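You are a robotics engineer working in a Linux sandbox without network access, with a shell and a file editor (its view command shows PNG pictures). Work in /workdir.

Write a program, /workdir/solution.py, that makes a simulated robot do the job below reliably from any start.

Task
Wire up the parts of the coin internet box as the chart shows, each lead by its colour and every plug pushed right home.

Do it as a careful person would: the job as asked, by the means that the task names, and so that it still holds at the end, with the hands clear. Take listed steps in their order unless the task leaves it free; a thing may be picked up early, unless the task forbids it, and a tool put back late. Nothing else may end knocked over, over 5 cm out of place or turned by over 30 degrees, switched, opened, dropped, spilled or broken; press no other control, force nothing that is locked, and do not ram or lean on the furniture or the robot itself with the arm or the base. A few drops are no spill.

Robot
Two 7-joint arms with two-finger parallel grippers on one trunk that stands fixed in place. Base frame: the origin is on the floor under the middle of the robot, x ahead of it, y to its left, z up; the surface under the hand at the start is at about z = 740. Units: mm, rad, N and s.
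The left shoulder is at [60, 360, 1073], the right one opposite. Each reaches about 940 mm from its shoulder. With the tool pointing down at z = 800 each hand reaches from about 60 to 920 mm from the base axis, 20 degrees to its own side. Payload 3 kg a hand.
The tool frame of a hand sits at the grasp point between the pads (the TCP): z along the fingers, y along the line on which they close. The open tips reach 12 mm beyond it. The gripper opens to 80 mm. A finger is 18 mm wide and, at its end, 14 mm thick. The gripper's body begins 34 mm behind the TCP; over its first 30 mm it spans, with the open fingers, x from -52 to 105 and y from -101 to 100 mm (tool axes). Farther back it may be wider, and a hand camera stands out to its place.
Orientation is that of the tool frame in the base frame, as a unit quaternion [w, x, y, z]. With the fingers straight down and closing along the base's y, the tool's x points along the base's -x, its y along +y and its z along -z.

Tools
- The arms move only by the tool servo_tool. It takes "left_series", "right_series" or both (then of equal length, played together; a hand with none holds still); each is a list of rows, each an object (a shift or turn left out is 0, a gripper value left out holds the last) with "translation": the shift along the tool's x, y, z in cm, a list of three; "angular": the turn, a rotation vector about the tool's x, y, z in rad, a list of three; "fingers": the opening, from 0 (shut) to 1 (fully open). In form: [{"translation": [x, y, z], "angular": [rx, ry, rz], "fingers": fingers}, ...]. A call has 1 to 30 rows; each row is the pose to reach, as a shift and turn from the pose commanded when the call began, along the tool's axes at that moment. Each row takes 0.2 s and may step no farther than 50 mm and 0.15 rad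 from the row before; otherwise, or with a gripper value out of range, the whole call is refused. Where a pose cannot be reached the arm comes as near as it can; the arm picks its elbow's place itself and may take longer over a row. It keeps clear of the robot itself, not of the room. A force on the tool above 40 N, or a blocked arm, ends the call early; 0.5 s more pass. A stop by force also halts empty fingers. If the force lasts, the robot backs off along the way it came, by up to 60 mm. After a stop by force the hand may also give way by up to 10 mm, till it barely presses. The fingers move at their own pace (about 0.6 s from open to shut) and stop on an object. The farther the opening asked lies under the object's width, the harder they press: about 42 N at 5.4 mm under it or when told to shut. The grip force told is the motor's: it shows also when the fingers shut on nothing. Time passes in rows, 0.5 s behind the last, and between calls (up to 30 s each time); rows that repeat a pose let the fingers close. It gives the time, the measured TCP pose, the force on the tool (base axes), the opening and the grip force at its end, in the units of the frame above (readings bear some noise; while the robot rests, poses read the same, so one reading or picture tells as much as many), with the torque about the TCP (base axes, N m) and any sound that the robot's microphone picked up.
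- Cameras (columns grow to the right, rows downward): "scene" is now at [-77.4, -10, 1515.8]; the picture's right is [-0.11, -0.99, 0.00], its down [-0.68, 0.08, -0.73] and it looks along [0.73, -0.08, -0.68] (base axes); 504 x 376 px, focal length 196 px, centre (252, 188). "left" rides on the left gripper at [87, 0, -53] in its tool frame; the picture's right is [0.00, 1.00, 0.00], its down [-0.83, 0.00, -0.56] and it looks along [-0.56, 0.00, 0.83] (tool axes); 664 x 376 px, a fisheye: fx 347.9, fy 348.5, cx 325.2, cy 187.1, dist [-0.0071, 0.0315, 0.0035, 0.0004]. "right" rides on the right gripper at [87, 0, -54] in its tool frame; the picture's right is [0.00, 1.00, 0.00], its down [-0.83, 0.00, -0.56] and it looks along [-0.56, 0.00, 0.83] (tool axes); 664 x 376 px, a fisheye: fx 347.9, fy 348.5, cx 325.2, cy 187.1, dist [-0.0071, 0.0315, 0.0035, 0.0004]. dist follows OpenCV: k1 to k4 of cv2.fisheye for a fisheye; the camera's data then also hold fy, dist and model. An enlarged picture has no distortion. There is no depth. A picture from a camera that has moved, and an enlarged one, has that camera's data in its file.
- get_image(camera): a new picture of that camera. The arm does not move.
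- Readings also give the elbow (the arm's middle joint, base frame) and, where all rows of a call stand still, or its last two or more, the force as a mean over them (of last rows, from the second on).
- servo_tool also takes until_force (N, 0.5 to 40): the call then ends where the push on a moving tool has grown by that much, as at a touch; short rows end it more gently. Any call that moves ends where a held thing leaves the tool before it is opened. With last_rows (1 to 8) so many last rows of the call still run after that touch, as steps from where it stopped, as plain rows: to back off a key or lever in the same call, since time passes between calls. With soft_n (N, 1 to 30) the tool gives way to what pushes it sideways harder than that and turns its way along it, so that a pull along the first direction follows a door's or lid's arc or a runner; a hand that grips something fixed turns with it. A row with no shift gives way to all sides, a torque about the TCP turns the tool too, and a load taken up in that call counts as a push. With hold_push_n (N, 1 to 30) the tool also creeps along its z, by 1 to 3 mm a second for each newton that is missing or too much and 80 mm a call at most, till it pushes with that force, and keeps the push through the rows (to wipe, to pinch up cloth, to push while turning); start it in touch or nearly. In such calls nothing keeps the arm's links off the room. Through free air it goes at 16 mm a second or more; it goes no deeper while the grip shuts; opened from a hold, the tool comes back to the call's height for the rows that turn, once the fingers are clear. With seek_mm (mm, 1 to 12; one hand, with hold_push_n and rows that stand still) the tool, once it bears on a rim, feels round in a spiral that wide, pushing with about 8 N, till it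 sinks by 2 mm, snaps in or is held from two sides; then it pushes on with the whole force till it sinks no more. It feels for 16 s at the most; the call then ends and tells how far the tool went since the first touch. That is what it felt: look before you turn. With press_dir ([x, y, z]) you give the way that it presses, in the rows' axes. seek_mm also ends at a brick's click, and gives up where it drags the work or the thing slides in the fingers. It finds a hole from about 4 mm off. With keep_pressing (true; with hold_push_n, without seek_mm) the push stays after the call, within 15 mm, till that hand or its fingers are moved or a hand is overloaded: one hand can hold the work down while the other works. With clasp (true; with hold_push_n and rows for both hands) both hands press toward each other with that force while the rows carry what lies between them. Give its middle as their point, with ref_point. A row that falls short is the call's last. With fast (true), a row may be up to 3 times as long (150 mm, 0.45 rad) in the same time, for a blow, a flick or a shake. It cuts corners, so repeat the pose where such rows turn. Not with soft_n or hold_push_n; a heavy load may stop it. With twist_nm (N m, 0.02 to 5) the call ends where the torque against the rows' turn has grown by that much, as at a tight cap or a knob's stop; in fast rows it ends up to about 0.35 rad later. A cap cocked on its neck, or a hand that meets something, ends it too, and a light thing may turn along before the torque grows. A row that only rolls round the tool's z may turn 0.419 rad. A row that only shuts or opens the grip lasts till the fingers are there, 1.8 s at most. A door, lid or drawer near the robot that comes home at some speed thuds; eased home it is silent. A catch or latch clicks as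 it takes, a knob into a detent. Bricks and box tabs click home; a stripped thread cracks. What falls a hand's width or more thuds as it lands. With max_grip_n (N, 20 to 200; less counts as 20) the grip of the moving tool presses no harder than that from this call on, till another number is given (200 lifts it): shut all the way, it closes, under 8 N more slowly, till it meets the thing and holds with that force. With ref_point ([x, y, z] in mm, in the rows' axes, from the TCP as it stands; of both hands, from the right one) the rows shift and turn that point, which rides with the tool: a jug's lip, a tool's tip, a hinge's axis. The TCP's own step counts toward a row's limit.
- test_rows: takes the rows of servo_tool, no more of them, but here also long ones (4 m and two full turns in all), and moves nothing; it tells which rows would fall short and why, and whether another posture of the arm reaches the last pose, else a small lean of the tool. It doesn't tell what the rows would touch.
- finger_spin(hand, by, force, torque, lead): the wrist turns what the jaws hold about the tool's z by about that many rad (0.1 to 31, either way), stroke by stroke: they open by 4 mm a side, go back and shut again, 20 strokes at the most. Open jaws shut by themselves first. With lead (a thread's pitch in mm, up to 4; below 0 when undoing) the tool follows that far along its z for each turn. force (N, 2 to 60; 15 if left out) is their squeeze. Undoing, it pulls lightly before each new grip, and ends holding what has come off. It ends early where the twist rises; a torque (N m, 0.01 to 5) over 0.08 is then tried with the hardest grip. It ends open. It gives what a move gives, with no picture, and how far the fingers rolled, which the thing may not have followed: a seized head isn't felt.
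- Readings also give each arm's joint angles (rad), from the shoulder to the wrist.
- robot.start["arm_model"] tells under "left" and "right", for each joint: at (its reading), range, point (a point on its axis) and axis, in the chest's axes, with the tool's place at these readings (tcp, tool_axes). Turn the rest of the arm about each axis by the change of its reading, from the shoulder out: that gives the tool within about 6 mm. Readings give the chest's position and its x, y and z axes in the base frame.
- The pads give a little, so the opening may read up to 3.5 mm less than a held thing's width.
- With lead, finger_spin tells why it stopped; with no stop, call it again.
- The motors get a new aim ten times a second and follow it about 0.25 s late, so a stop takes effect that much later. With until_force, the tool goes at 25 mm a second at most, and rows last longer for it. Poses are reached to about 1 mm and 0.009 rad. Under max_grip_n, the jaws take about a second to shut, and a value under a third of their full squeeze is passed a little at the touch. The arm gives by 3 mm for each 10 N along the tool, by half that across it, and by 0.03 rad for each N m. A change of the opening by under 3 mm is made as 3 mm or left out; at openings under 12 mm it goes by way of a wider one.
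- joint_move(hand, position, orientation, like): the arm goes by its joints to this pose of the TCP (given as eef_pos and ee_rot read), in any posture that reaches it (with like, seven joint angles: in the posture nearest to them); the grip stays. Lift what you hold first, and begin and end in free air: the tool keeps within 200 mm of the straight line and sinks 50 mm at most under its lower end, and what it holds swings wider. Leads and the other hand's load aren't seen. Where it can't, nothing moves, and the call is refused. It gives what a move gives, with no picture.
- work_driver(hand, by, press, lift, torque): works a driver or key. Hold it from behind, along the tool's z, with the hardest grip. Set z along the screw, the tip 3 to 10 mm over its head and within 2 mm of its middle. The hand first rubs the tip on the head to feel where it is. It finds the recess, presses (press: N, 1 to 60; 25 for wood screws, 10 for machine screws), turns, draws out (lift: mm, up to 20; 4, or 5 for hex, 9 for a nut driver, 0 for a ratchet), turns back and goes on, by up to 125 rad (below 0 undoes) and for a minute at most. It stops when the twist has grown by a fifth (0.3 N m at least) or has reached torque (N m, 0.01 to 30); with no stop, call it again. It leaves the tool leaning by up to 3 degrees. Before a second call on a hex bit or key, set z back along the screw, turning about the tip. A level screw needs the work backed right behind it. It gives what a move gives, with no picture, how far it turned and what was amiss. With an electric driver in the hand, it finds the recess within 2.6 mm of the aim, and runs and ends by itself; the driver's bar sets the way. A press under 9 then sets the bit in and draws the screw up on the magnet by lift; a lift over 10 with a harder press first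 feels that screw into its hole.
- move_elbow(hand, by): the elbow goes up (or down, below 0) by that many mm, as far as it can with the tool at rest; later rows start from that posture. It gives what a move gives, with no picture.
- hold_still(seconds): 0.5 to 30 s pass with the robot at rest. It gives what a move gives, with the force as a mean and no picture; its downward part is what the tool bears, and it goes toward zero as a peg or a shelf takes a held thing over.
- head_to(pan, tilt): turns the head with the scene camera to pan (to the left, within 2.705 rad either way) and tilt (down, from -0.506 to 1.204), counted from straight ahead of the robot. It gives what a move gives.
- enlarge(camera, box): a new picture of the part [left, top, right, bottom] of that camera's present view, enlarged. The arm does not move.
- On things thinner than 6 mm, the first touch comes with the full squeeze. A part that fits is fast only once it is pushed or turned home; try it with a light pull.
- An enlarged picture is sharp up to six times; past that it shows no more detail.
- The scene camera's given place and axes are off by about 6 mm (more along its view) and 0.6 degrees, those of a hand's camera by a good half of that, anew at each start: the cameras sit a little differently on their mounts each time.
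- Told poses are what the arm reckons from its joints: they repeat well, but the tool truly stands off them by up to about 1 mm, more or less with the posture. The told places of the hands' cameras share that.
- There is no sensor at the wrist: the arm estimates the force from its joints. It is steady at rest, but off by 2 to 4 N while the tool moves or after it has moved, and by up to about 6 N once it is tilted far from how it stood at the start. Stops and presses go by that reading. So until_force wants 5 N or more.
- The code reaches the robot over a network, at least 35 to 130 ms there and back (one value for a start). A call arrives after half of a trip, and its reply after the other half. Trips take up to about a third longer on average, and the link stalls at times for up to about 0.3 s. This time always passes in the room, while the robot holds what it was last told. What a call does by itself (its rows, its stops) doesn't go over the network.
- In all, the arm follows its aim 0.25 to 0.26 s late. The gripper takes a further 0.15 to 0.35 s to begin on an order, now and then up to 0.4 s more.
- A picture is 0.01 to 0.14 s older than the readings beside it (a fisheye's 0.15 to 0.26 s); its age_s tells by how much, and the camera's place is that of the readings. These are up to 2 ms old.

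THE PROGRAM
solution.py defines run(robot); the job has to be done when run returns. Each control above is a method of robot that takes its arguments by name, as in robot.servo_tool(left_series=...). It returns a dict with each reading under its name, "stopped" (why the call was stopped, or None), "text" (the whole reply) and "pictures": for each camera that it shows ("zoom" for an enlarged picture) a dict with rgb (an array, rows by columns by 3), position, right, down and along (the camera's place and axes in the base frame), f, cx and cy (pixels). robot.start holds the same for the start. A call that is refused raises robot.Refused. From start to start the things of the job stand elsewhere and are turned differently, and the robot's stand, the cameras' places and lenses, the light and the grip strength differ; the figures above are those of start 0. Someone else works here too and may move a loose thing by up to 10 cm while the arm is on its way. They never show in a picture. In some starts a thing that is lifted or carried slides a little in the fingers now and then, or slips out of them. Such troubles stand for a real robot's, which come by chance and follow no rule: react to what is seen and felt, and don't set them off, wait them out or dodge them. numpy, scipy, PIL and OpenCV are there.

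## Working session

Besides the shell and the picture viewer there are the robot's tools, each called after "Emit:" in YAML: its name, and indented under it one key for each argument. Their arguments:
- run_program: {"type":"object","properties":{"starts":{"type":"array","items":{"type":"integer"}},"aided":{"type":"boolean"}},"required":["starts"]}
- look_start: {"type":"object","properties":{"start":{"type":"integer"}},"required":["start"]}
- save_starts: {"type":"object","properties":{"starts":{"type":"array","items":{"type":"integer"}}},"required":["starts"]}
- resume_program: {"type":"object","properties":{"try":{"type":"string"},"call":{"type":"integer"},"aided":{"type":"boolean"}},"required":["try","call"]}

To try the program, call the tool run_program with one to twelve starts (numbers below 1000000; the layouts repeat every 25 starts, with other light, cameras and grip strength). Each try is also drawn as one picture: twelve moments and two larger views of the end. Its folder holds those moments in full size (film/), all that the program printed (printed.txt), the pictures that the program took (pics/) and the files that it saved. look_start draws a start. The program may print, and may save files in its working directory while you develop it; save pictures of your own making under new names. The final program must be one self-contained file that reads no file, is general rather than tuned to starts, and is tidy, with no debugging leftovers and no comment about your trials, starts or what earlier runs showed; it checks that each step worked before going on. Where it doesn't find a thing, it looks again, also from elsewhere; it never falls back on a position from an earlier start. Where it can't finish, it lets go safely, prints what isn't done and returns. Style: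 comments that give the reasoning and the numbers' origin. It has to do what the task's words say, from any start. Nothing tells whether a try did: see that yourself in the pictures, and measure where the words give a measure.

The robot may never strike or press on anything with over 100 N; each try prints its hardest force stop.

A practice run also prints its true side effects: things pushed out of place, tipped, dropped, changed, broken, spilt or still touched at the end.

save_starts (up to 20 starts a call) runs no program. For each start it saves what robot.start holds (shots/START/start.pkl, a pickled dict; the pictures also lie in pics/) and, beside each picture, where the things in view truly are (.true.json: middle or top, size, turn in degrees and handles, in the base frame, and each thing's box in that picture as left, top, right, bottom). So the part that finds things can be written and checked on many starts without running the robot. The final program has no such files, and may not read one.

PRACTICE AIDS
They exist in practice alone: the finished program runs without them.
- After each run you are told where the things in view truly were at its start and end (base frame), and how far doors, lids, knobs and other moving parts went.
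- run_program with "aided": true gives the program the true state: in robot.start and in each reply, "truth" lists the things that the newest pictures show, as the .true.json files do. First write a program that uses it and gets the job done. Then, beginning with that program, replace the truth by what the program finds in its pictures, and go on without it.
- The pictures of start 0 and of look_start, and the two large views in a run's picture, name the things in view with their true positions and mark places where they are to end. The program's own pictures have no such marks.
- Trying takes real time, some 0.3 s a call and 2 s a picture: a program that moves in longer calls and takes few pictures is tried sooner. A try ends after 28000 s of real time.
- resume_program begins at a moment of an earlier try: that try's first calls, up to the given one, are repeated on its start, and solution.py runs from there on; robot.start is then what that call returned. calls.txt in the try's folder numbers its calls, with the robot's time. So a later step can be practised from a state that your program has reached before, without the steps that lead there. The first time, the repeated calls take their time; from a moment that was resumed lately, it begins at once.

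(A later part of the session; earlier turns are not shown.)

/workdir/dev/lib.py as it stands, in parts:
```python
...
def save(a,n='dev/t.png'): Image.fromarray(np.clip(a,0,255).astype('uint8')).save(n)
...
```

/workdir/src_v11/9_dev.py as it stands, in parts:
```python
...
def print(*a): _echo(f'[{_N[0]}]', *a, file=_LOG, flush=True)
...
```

Emit:
run_program:
  starts: [362,363,364,365,366,367,368,369,371,372,373,374]

```text
start 362: the program ran to its end; ended at 1065 s after 486 calls; force stops 0; side effects: none; picture: runs/048_start362/film.png
truly, at the start (base frame, mm): blue lead middle [663.0, 41.0, 743.0]; blue plug middle [660.0, 208.0, 746.0], turned 1.0 degrees; blue plug middle [666.0, -126.0, 746.0], turned -179.0 degrees; yellow lead middle [605.0, -188.0, 742.0]; yellow plug middle [595.0, 109.0, 746.0], turned 2.0 degrees; yellow plug middle [615.0, -485.0, 746.0], turned -178.0 degrees; white lead middle [700.0, -263.0, 743.0]; white plug middle [699.0, -107.0, 746.0], turned 0.0 degrees; white plug middle [702.0, -418.0, 746.0], turned -180.0 degrees; red lead middle [677.0, -386.0, 743.0]; red plug middle [688.0, -231.0, 746.0], turned -5.0 degrees; red plug middle [666.0, -541.0, 746.0], turned 175.0 degrees; grey lead middle [740.0, 120.0, 746.0]; grey plug middle [739.0, -41.0, 746.0], turned -176.0 degrees
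truly, at the end (base frame, mm): blue lead middle [693.0, 34.0, 769.0]; blue plug middle [777.0, 115.0, 783.0], turned -90.0 degrees; blue plug middle [777.0, -39.0, 783.0], turned -90.0 degrees; yellow lead middle [664.0, -292.0, 755.0]; yellow plug middle [777.0, -91.0, 783.0], turned -89.0 degrees; yellow plug middle [777.0, -480.0, 783.0], turned -90.0 degrees; white lead middle [695.0, -205.0, 763.0]; white plug middle [776.0, -143.0, 783.0], turned -89.0 degrees; white plug middle [775.0, -247.0, 783.0], turned -90.0 degrees; red lead middle [713.0, -319.0, 772.0]; red plug middle [775.0, -302.0, 783.0], turned -94.0 degrees; red plug middle [775.0, -419.0, 783.0], turned -93.0 degrees; grey lead middle [732.0, 126.0, 757.0]; grey plug middle [778.0, 13.0, 783.0], turned -90.0 degrees
Setback: stopped in row 8 (left hand): the force on the tool changed by as much as was asked; the commanded pose now lies on the row's line, as far along as the tool got
Setback: stopped in row 7 (right hand): the force on the tool changed by as much as was asked; the commanded pose now lies on the row's line, as far along as the tool got
Setback: stopped in row 9 (right hand): the force on the tool changed by as much as was asked; the commanded pose now lies on the row's line, as far along as the tool got
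Setback: stopped in row 6 (left hand): the force on the tool changed by as much as was asked; the commanded pose now lies on the row's line, as far along as the tool got
Setback: stopped in row 9 (right hand): the force on the tool changed by as much as was asked; the commanded pose now lies on the row's line, as far along as the tool got
Setback: stopped in row 6 (right hand): the force on the tool changed by as much as was asked; the commanded pose now lies on the row's line, as far along as the tool got
Setback: stopped in row 8 (right hand): the force on the tool changed by as much as was asked; the commanded pose now lies on the row's line, as far along as the tool got
Setback: stopped in row 5 (left hand): the force on the tool changed by as much as was asked; the commanded pose now lies on the row's line, as far along as the tool got
Setback: stopped in row 5 (left hand): the force on the tool changed by as much as was asked; the commanded pose now lies on the row's line, as far along as the tool got
All nine plugs are home.

start 363: the program ran to its end; ended at 761 s after 358 calls; force stops 0; side effects: none; picture: runs/048_start363/film.png
truly, at the start (base frame, mm): blue lead middle [677.0, 234.0, 743.0]; blue plug middle [670.0, 401.0, 746.0], turned 3.0 degrees; blue plug middle [683.0, 67.0, 746.0], turned -178.0 degrees; yellow lead middle [743.0, -119.0, 742.0]; yellow plug middle [744.0, 179.0, 746.0], turned -1.0 degrees; yellow plug middle [737.0, -415.0, 746.0], turned 169.0 degrees; white lead middle [716.0, -158.0, 743.0]; white plug middle [707.0, -3.0, 746.0], turned 3.0 degrees; white plug middle [722.0, -314.0, 746.0], turned -180.0 degrees; red lead middle [667.0, -237.0, 743.0]; red plug middle [675.0, -81.0, 746.0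], turned -4.0 degrees; red plug middle [658.0, -392.0, 746.0], turned 176.0 degrees; grey lead middle [725.0, 252.0, 746.0]; grey plug middle [735.0, 103.0, 746.0], turned -176.0 degrees
truly, at the end (base frame, mm): blue lead middle [693.0, 133.0, 768.0]; blue plug middle [777.0, 215.0, 783.0], turned -90.0 degrees; blue plug middle [777.0, 61.0, 783.0], turned -90.0 degrees; yellow lead middle [657.0, -189.0, 756.0]; yellow plug middle [777.0, 9.0, 783.0], turned -90.0 degrees; yellow plug middle [777.0, -380.0, 783.0], turned -90.0 degrees; white lead middle [693.0, -99.0, 768.0]; white plug middle [776.0, -43.0, 782.0], turned -90.0 degrees; white plug middle [775.0, -147.0, 782.0], turned -90.0 degrees; red lead middle [694.0, -268.0, 771.0]; red plug middle [776.0, -203.0, 783.0], turned -90.0 degrees; red plug middle [776.0, -320.0, 783.0], turned -90.0 degrees; grey lead middle [732.0, 227.0, 757.0]; grey plug middle [778.0, 113.0, 783.0], turned -90.0 degrees
All nine plugs are home.

start 364: the program ran to its end; ended at 790 s after 360 calls; force stops 1, the hardest at 40 N; side effects: none; picture: runs/048_start364/film.png
truly, at the start (base frame, mm): blue lead middle [650.0, 65.0, 743.0]; blue plug middle [642.0, 232.0, 746.0], turned 3.0 degrees; blue plug middle [658.0, -102.0, 746.0], turned -177.0 degrees; yellow lead middle [599.0, -207.0, 742.0]; yellow plug middle [600.0, 91.0, 746.0], turned 0.0 degrees; yellow plug middle [597.0, -504.0, 746.0], turned 180.0 degrees; white lead middle [756.0, -212.0, 743.0]; white plug middle [759.0, -56.0, 746.0], turned -7.0 degrees; white plug middle [760.0, -368.0, 746.0], turned 179.0 degrees; red lead middle [720.0, -315.0, 743.0]; red plug middle [773.0, -168.0, 747.0], turned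 -23.0 degrees; red plug middle [670.0, -462.0, 746.0], turned 160.0 degrees; grey lead middle [724.0, 154.0, 746.0]; grey plug middle [724.0, 4.0, 746.0], turned 174.0 degrees
truly, at the end (base frame, mm): blue lead middle [693.0, 33.0, 769.0]; blue plug middle [777.0, 115.0, 783.0], turned -90.0 degrees; blue plug middle [777.0, -39.0, 783.0], turned -90.0 degrees; yellow lead middle [657.0, -290.0, 756.0]; yellow plug middle [777.0, -91.0, 783.0], turned -90.0 degrees; yellow plug middle [777.0, -480.0, 783.0], turned -91.0 degrees; white lead middle [695.0, -201.0, 775.0]; white plug middle [776.0, -143.0, 783.0], turned -90.0 degrees; white plug middle [775.0, -247.0, 783.0], turned -88.0 degrees; red lead middle [694.0, -363.0, 766.0]; red plug middle [776.0, -303.0, 783.0], turned -90.0 degrees; red plug middle [776.0, -420.0, 783.0], turned -90.0 degrees; grey lead middle [732.0, 127.0, 757.0]; grey plug middle [778.0, 13.0, 783.0], turned -90.0 degrees
All nine plugs are home.

start 365: the program ran to its end; ended at 935 s after 417 calls; force stops 0; side effects: none; picture: runs/048_start365/film.png
truly, at the start (base frame, mm): blue lead middle [693.0, 165.0, 743.0]; blue plug middle [717.0, 331.0, 746.0], turned -8.0 degrees; blue plug middle [669.0, -1.0, 746.0], turned 172.0 degrees; yellow lead middle [701.0, -173.0, 742.0]; yellow plug middle [694.0, 124.0, 746.0], turned 1.0 degrees; yellow plug middle [710.0, -471.0, 746.0], turned -179.0 degrees; white lead middle [760.0, -307.0, 744.0]; white plug middle [753.0, -152.0, 746.0], turned 1.0 degrees; white plug middle [770.0, -462.0, 746.0], turned -177.0 degrees; red lead middle [756.0, -391.0, 743.0]; red plug middle [778.0, -239.0, 746.0], turned -2.0 degrees; red plug middle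 [741.0, -543.0, 746.0], turned -177.0 degrees; grey lead middle [732.0, 163.0, 745.0]; grey plug middle [711.0, 1.0, 746.0], turned -177.0 degrees
truly, at the end (base frame, mm): blue lead middle [693.0, 83.0, 769.0]; blue plug middle [777.0, 165.0, 783.0], turned -89.0 degrees; blue plug middle [777.0, 11.0, 783.0], turned -90.0 degrees; yellow lead middle [658.0, -240.0, 755.0]; yellow plug middle [777.0, -41.0, 783.0], turned -90.0 degrees; yellow plug middle [777.0, -430.0, 783.0], turned -90.0 degrees; white lead middle [693.0, -148.0, 770.0]; white plug middle [776.0, -93.0, 783.0], turned -90.0 degrees; white plug middle [775.0, -197.0, 783.0], turned -90.0 degrees; red lead middle [694.0, -318.0, 771.0]; red plug middle [776.0, -253.0, 783.0], turned -90.0 degrees; red plug middle [776.0, -370.0, 783.0], turned -90.0 degrees; grey lead middle [730.0, 172.0, 756.0]; grey plug middle [778.0, 63.0, 783.0], turned -90.0 degrees
All nine plugs are home.

start 366: the program ran to its end; ended at 881 s after 382 calls; force stops 0; side effects: none; picture: runs/048_start366/film.png
truly, at the start (base frame, mm): blue lead middle [659.0, 97.0, 743.0]; blue plug middle [662.0, 265.0, 746.0], turned -2.0 degrees; blue plug middle [666.0, -70.0, 746.0], turned -175.0 degrees; yellow lead middle [634.0, -185.0, 742.0]; yellow plug middle [641.0, 113.0, 746.0], turned -3.0 degrees; yellow plug middle [630.0, -482.0, 746.0], turned 179.0 degrees; white lead middle [737.0, -224.0, 743.0]; white plug middle [708.0, -71.0, 746.0], turned 11.0 degrees; white plug middle [749.0, -379.0, 749.0], turned 179.0 degrees; red lead middle [761.0, -368.0, 743.0]; red plug middle [765.0, -212.0, 746.0], turned -2.0 degrees; red plug middle [761.0, -523.0, 746.0], turned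 179.0 degrees; grey lead middle [735.0, 184.0, 746.0]; grey plug middle [747.0, 28.0, 746.0], turned -175.0 degrees
truly, at the end (base frame, mm): blue lead middle [693.0, 84.0, 769.0]; blue plug middle [777.0, 165.0, 783.0], turned -90.0 degrees; blue plug middle [777.0, 11.0, 783.0], turned -90.0 degrees; yellow lead middle [658.0, -237.0, 756.0]; yellow plug middle [777.0, -41.0, 783.0], turned -90.0 degrees; yellow plug middle [777.0, -430.0, 783.0], turned -90.0 degrees; white lead middle [693.0, -150.0, 770.0]; white plug middle [776.0, -93.0, 783.0], turned -90.0 degrees; white plug middle [775.0, -197.0, 783.0], turned -90.0 degrees; red lead middle [694.0, -318.0, 771.0]; red plug middle [776.0, -253.0, 783.0], turned -90.0 degrees; red plug middle [776.0, -370.0, 783.0], turned -90.0 degrees; grey lead middle [732.0, 177.0, 758.0]; grey plug middle [778.0, 63.0, 783.0], turned -90.0 degrees
Setback: an arm fell short
Setback: an arm fell short
All nine plugs are home.

start 367: the program ran to its end; ended at 689 s after 320 calls; force stops 0; side effects: none; picture: runs/048_start367/film.png
truly, at the start (base frame, mm): blue lead middle [610.0, 93.0, 743.0]; blue plug middle [618.0, 260.0, 746.0], turned -2.0 degrees; blue plug middle [603.0, -75.0, 746.0], turned 178.0 degrees; yellow lead middle [730.0, -228.0, 742.0]; yellow plug middle [684.0, 66.0, 746.0], turned 9.0 degrees; yellow plug middle [777.0, -522.0, 746.0], turned -171.0 degrees; white lead middle [740.0, -262.0, 743.0]; white plug middle [730.0, -106.0, 746.0], turned 4.0 degrees; white plug middle [736.0, -417.0, 747.0], turned 170.0 degrees; red lead middle [700.0, -377.0, 743.0]; red plug middle [665.0, -225.0, 746.0], turned 13.0 degrees; red plug middle [736.0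, -528.0, 746.0], turned -167.0 degrees; grey lead middle [722.0, 206.0, 746.0]; grey plug middle [723.0, 58.0, 746.0], turned 176.0 degrees
truly, at the end (base frame, mm): blue lead middle [693.0, 83.0, 770.0]; blue plug middle [777.0, 165.0, 783.0], turned -90.0 degrees; blue plug middle [777.0, 11.0, 783.0], turned -90.0 degrees; yellow lead middle [664.0, -253.0, 755.0]; yellow plug middle [777.0, -41.0, 783.0], turned -89.0 degrees; yellow plug middle [777.0, -430.0, 783.0], turned -90.0 degrees; white lead middle [698.0, -161.0, 765.0]; white plug middle [776.0, -93.0, 783.0], turned -131.0 degrees; white plug middle [775.0, -197.0, 783.0], turned -90.0 degrees; red lead middle [694.0, -319.0, 771.0]; red plug middle [776.0, -253.0, 783.0], turned -90.0 degrees; red plug middle [776.0, -370.0, 783.0], turned -90.0 degrees; grey lead middle [732.0, 177.0, 758.0]; grey plug middle [778.0, 63.0, 783.0], turned -90.0 degrees
All nine plugs are home.

start 368: the program ran to its end; ended at 957 s after 420 calls; force stops 0; side effects: none; picture: runs/048_start368/film.png
truly, at the start (base frame, mm): blue lead middle [734.0, -24.0, 743.0]; blue plug middle [689.0, 138.0, 746.0], turned 16.0 degrees; blue plug middle [767.0, -189.0, 746.0], turned -173.0 degrees; yellow lead middle [637.0, -195.0, 742.0]; yellow plug middle [643.0, 103.0, 746.0], turned -1.0 degrees; yellow plug middle [632.0, -492.0, 746.0], turned 179.0 degrees; white lead middle [731.0, -354.0, 744.0]; white plug middle [695.0, -202.0, 746.0], turned 12.0 degrees; white plug middle [766.0, -506.0, 746.0], turned -169.0 degrees; red lead middle [761.0, -409.0, 743.0]; red plug middle [777.0, -254.0, 746.0], turned -6.0 degrees; red plug middle [745.0, -564.0, 746.0], turned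 176.0 degrees; grey lead middle [719.0, 107.0, 751.0]; grey plug middle [711.0, -40.0, 746.0], turned 171.0 degrees
truly, at the end (base frame, mm): blue lead middle [693.0, -16.0, 768.0]; blue plug middle [777.0, 65.0, 783.0], turned -90.0 degrees; blue plug middle [777.0, -89.0, 783.0], turned -90.0 degrees; yellow lead middle [659.0, -346.0, 756.0]; yellow plug middle [777.0, -141.0, 783.0], turned -90.0 degrees; yellow plug middle [777.0, -530.0, 782.0], turned -90.0 degrees; white lead middle [694.0, -246.0, 766.0]; white plug middle [776.0, -193.0, 783.0], turned -90.0 degrees; white plug middle [775.0, -297.0, 783.0], turned -91.0 degrees; red lead middle [694.0, -418.0, 771.0]; red plug middle [776.0, -353.0, 783.0], turned -90.0 degrees; red plug middle [776.0, -470.0, 783.0], turned -90.0 degrees; grey lead middle [731.0, 77.0, 761.0]; grey plug middle [778.0, -37.0, 783.0], turned -90.0 degrees
Setback: the grip on the white plug reads 15.6 mm
All nine plugs are home.

start 369: the program ran to its end; ended at 868 s after 392 calls; force stops 0; side effects: none; picture: runs/048_start369/film.png
truly, at the start (base frame, mm): blue lead middle [705.0, 166.0, 743.0]; blue plug middle [739.0, 330.0, 746.0], turned -11.0 degrees; blue plug middle [670.0, 2.0, 746.0], turned 169.0 degrees; yellow lead middle [689.0, -184.0, 742.0]; yellow plug middle [745.0, 108.0, 746.0], turned -11.0 degrees; yellow plug middle [634.0, -476.0, 746.0], turned 169.0 degrees; white lead middle [743.0, -207.0, 743.0]; white plug middle [760.0, -53.0, 746.0], turned -8.0 degrees; white plug middle [737.0, -362.0, 746.0], turned -179.0 degrees; red lead middle [708.0, -309.0, 743.0]; red plug middle [679.0, -157.0, 747.0], turned 11.0 degrees; red plug middle [735.0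, -462.0, 746.0], turned -170.0 degrees; grey lead middle [732.0, 172.0, 747.0]; grey plug middle [718.0, 12.0, 746.0], turned 179.0 degrees
truly, at the end (base frame, mm): blue lead middle [693.0, 83.0, 769.0]; blue plug middle [777.0, 165.0, 783.0], turned -90.0 degrees; blue plug middle [777.0, 11.0, 783.0], turned -90.0 degrees; yellow lead middle [657.0, -239.0, 756.0]; yellow plug middle [777.0, -41.0, 783.0], turned -90.0 degrees; yellow plug middle [777.0, -430.0, 783.0], turned -90.0 degrees; white lead middle [693.0, -149.0, 770.0]; white plug middle [776.0, -93.0, 783.0], turned -90.0 degrees; white plug middle [775.0, -197.0, 783.0], turned -90.0 degrees; red lead middle [694.0, -318.0, 770.0]; red plug middle [776.0, -253.0, 782.0], turned -90.0 degrees; red plug middle [776.0, -370.0, 783.0], turned -90.0 degrees; grey lead middle [732.0, 175.0, 759.0]; grey plug middle [778.0, 63.0, 783.0], turned -90.0 degrees
All nine plugs are home.

start 371: the program ran to its end; ended at 1120 s after 491 calls; force stops 0; side effects: none; picture: runs/048_start371/film.png
truly, at the start (base frame, mm): blue lead middle [735.0, 161.0, 743.0]; blue plug middle [717.0, 327.0, 746.0], turned 7.0 degrees; blue plug middle [754.0, -5.0, 746.0], turned -173.0 degrees; yellow lead middle [613.0, -177.0, 742.0]; yellow plug middle [628.0, 120.0, 746.0], turned -3.0 degrees; yellow plug middle [597.0, -474.0, 746.0], turned 177.0 degrees; white lead middle [708.0, -297.0, 743.0]; white plug middle [691.0, -142.0, 746.0], turned 6.0 degrees; white plug middle [725.0, -452.0, 746.0], turned -174.0 degrees; red lead middle [748.0, -398.0, 743.0]; red plug middle [740.0, -243.0, 746.0], turned 2.0 degrees; red plug middle [755.0, -554.0, 746.0], turned -178.0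 degrees; grey lead middle [732.0, 106.0, 747.0]; grey plug middle [695.0, -55.0, 746.0], turned 173.0 degrees
truly, at the end (base frame, mm): blue lead middle [694.0, 25.0, 771.0]; blue plug middle [777.0, 115.0, 783.0], turned -89.0 degrees; blue plug middle [777.0, -39.0, 783.0], turned -90.0 degrees; yellow lead middle [657.0, -290.0, 756.0]; yellow plug middle [777.0, -91.0, 783.0], turned -90.0 degrees; yellow plug middle [777.0, -480.0, 783.0], turned -90.0 degrees; white lead middle [714.0, -222.0, 778.0]; white plug middle [775.0, -144.0, 783.0], turned 93.0 degrees; white plug middle [775.0, -247.0, 783.0], turned -90.0 degrees; red lead middle [717.0, -326.0, 780.0]; red plug middle [776.0, -303.0, 783.0], turned -91.0 degrees; red plug middle [776.0, -420.0, 783.0], turned -13.0 degrees; grey lead middle [729.0, 118.0, 755.0]; grey plug middle [778.0, 13.0, 783.0], turned -90.0 degrees
Setback: the grip on the blue lead reads 0.0 mm
Setback: the red plug did not latch in MODEM 12V
Setback: the grip on the blue lead reads 0.0 mm
Setback: stopped in row 9 (right hand): the force on the tool changed by as much as was asked; the commanded pose now lies on the row's line, as far along as the tool got
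All nine plugs are home.

start 372: the program ran to its end; ended at 810 s after 376 calls; force stops 0; side effects: none; picture: runs/048_start372/film.png
truly, at the start (base frame, mm): blue lead middle [690.0, 258.0, 743.0]; blue plug middle [702.0, 425.0, 746.0], turned -4.0 degrees; blue plug middle [678.0, 91.0, 746.0], turned 176.0 degrees; yellow lead middle [621.0, -86.0, 742.0]; yellow plug middle [633.0, 211.0, 746.0], turned -2.0 degrees; yellow plug middle [610.0, -383.0, 746.0], turned 178.0 degrees; white lead middle [688.0, -176.0, 743.0]; white plug middle [675.0, -21.0, 746.0], turned 4.0 degrees; white plug middle [701.0, -331.0, 746.0], turned -176.0 degrees; red lead middle [750.0, -278.0, 743.0]; red plug middle [741.0, -122.0, 746.0], turned 3.0 degrees; red plug middle [759.0, -433.0, 746.0], turned -177.0 degrees; grey lead middle [754.0, 249.0, 746.0]; grey plug middle [745.0, 85.0, 746.0], turned -179.0 degrees
truly, at the end (base frame, mm): blue lead middle [693.0, 183.0, 769.0]; blue plug middle [777.0, 265.0, 783.0], turned -90.0 degrees; blue plug middle [777.0, 111.0, 783.0], turned -90.0 degrees; yellow lead middle [656.0, -138.0, 755.0]; yellow plug middle [777.0, 59.0, 783.0], turned -90.0 degrees; yellow plug middle [777.0, -330.0, 783.0], turned -90.0 degrees; white lead middle [693.0, -50.0, 771.0]; white plug middle [776.0, 7.0, 783.0], turned -90.0 degrees; white plug middle [775.0, -97.0, 783.0], turned -90.0 degrees; red lead middle [694.0, -217.0, 768.0]; red plug middle [776.0, -153.0, 783.0], turned -90.0 degrees; red plug middle [776.0, -270.0, 783.0], turned -90.0 degrees; grey lead middle [729.0, 267.0, 756.0]; grey plug middle [778.0, 163.0, 783.0], turned -90.0 degrees
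Setback: the grip on the white plug reads 16.0 mm
All nine plugs are home.

start 373: the program ran to its end; ended at 713 s after 323 calls; force stops 0; side effects: none; picture: runs/048_start373/film.png
truly, at the start (base frame, mm): blue lead middle [684.0, 105.0, 743.0]; blue plug middle [679.0, 273.0, 746.0], turned 2.0 degrees; blue plug middle [688.0, -62.0, 746.0], turned -178.0 degrees; yellow lead middle [710.0, -294.0, 742.0]; yellow plug middle [751.0, 1.0, 746.0], turned -8.0 degrees; yellow plug middle [670.0, -589.0, 746.0], turned 172.0 degrees; white lead middle [768.0, -236.0, 743.0]; white plug middle [773.0, -80.0, 746.0], turned -2.0 degrees; white plug middle [764.0, -391.0, 746.0], turned 178.0 degrees; red lead middle [721.0, -325.0, 743.0]; red plug middle [749.0, -172.0, 746.0], turned -11.0 degrees; red plug middle [692.0, -478.0, 746.0], turned 169.0 degrees; grey lead middle [715.0, 197.0, 746.0]; grey plug middle [690.0, 43.0, 746.0], turned -178.0 degrees
truly, at the end (base frame, mm): blue lead middle [693.0, 83.0, 769.0]; blue plug middle [777.0, 165.0, 783.0], turned -90.0 degrees; blue plug middle [777.0, 11.0, 783.0], turned -90.0 degrees; yellow lead middle [656.0, -241.0, 756.0]; yellow plug middle [777.0, -41.0, 783.0], turned -89.0 degrees; yellow plug middle [777.0, -430.0, 783.0], turned -90.0 degrees; white lead middle [693.0, -152.0, 772.0]; white plug middle [776.0, -93.0, 783.0], turned 127.0 degrees; white plug middle [775.0, -197.0, 783.0], turned -90.0 degrees; red lead middle [694.0, -316.0, 769.0]; red plug middle [776.0, -253.0, 783.0], turned -90.0 degrees; red plug middle [776.0, -370.0, 783.0], turned -90.0 degrees; grey lead middle [733.0, 178.0, 760.0]; grey plug middle [778.0, 63.0, 783.0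], turned -90.0 degrees
All nine plugs are home.

start 374: the program ran to its end; ended at 804 s after 381 calls; force stops 0; side effects: none; picture: runs/048_start374/film.png
truly, at the start (base frame, mm): blue lead middle [623.0, 129.0, 746.0]; blue plug middle [658.0, 292.0, 746.0], turned -9.0 degrees; blue plug middle [551.0, -15.0, 727.0], turned 134.0 degrees; yellow lead middle [617.0, -210.0, 742.0]; yellow plug middle [596.0, 86.0, 746.0], turned 3.0 degrees; yellow plug middle [637.0, -507.0, 746.0], turned -176.0 degrees; white lead middle [720.0, -232.0, 743.0]; white plug middle [714.0, -76.0, 746.0], turned 2.0 degrees; white plug middle [726.0, -387.0, 746.0], turned -178.0 degrees; red lead middle [700.0, -346.0, 743.0]; red plug middle [669.0, -194.0, 746.0], turned 11.0 degrees; red plug middle [731.0, -499.0, 746.0], turned -169.0 degrees; grey lead middle [736.0, 196.0, 746.0]; grey plug middle [749.0, 46.0, 746.0], turned 175.0 degrees
truly, at the end (base frame, mm): blue lead middle [693.0, 83.0, 770.0]; blue plug middle [777.0, 165.0, 783.0], turned -90.0 degrees; blue plug middle [777.0, 11.0, 783.0], turned -90.0 degrees; yellow lead middle [657.0, -238.0, 756.0]; yellow plug middle [777.0, -41.0, 783.0], turned -90.0 degrees; yellow plug middle [777.0, -430.0, 783.0], turned -90.0 degrees; white lead middle [693.0, -150.0, 771.0]; white plug middle [776.0, -93.0, 783.0], turned -90.0 degrees; white plug middle [775.0, -197.0, 783.0], turned -90.0 degrees; red lead middle [695.0, -319.0, 770.0]; red plug middle [776.0, -253.0, 783.0], turned -90.0 degrees; red plug middle [776.0, -370.0, 783.0], turned -90.0 degrees; grey lead middle [733.0, 177.0, 759.0]; grey plug middle [778.0, 63.0, 783.0], turned -89.0 degrees
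All nine plugs are home.
```

```bash
cd /workdir && cmp solution.py runs/048_start374/solution.py; cp solution.py dev/solution_v11_final.py; cat > /tmp/v.py <<'EOF'
from PIL import Image, ImageDraw
import glob
fs=sorted(glob.glob('runs/048_*/film.png'))
m=Image.new('RGB',(640*3,230*4))
for i,f in enumerate(fs):
    im=Image.open(f).crop((640,660,1280,890));ImageDraw.Draw(im).text((4,4),f.split('/')[1],fill=(255,0,0));m.paste(im,(i%3*640,i//3*230))
m.save('dev/t.png')
EOF
python3 /tmp/v.py
```

```text
(no output)
```

View /workdir/dev/t.png

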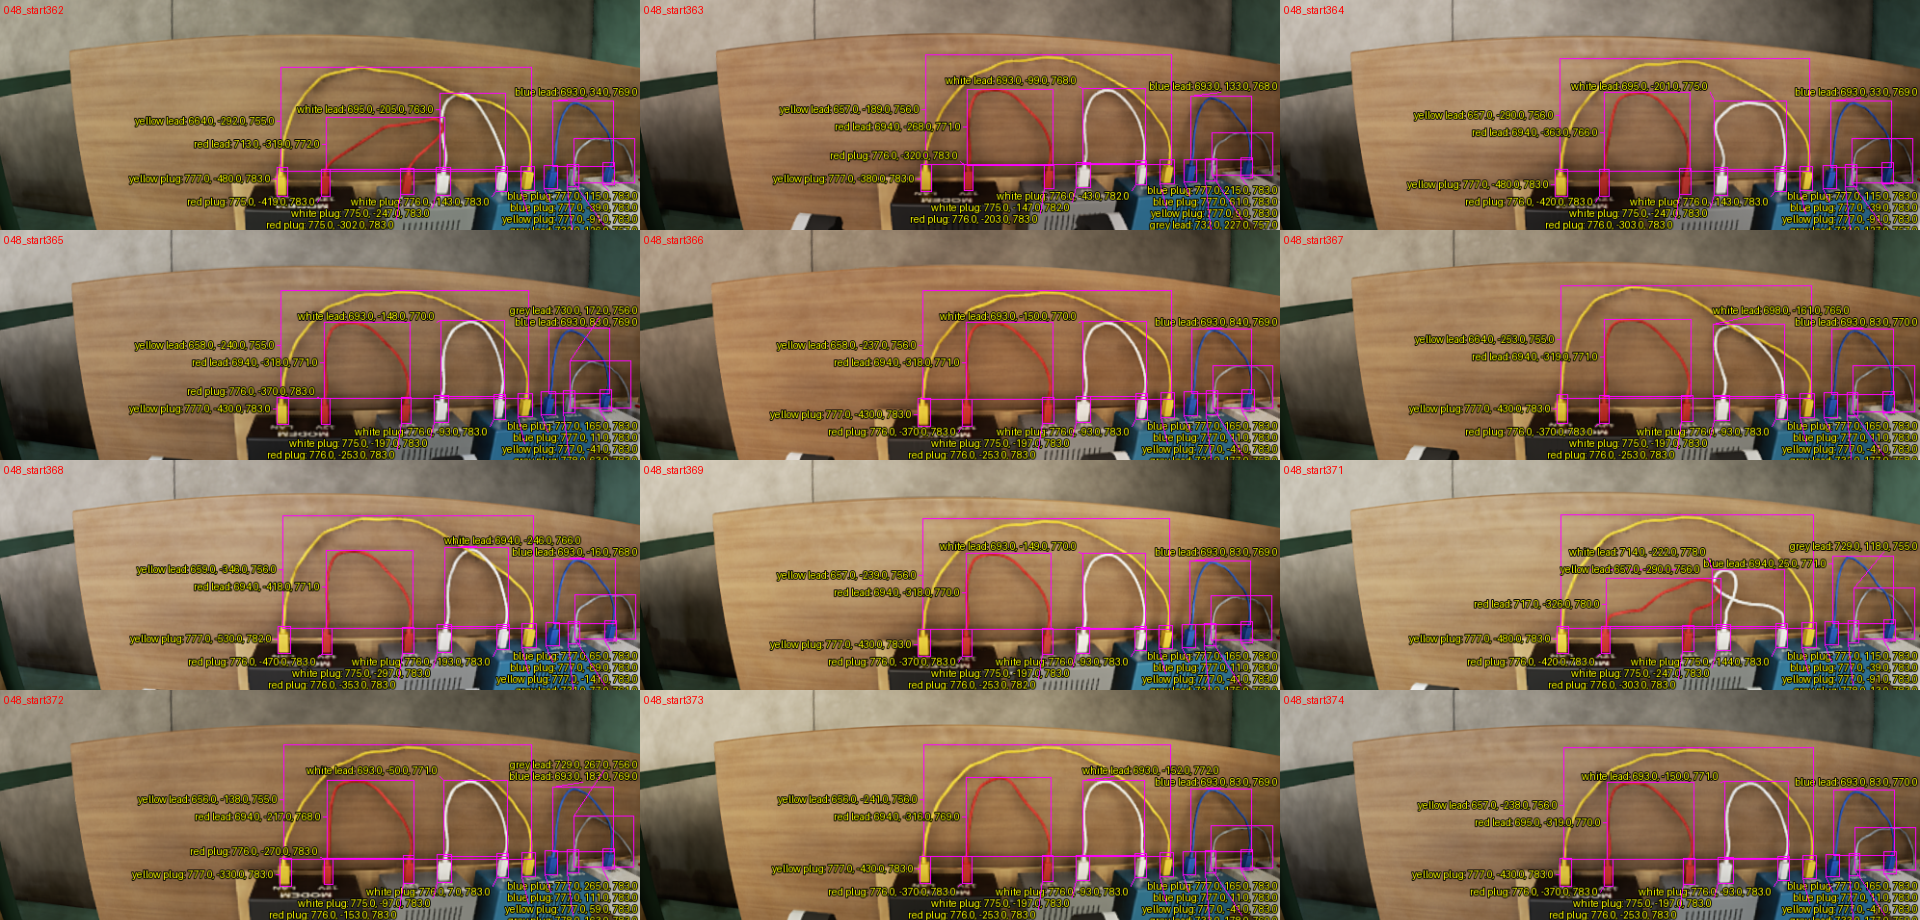

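```bash
cd /workdir && cmp solution.py runs/048_start374/solution.py && echo "same as tested"; grep -nE "\bopen\(|pickle|truth|imread|np\.load|time\.sleep|TODO|debug" solution.py; grep -niE "#.*\b(trial|start [0-9]|earlier run|runs? [0-9]|seed)" solution.py; grep -c "print(" solution.py; cat runs/048_*/printed.txt | sed 's/stopped in row [0-9]* ([a-z]* hand): //; s/;.*//' | sort | uniq -c
```

```text
same as tested
825:        # The labels start 12 mm over a socket's middle.  Should one be taken for a
4
     12 All nine plugs are home.
      2 Setback: an arm fell short
     10 Setback: the force on the tool changed by as much as was asked
      2 Setback: the grip on the blue lead reads 0.0 mm
      1 Setback: the grip on the white plug reads 15.6 mm
      1 Setback: the grip on the white plug reads 16.0 mm
      1 Setback: the red plug did not latch in MODEM 12V
```

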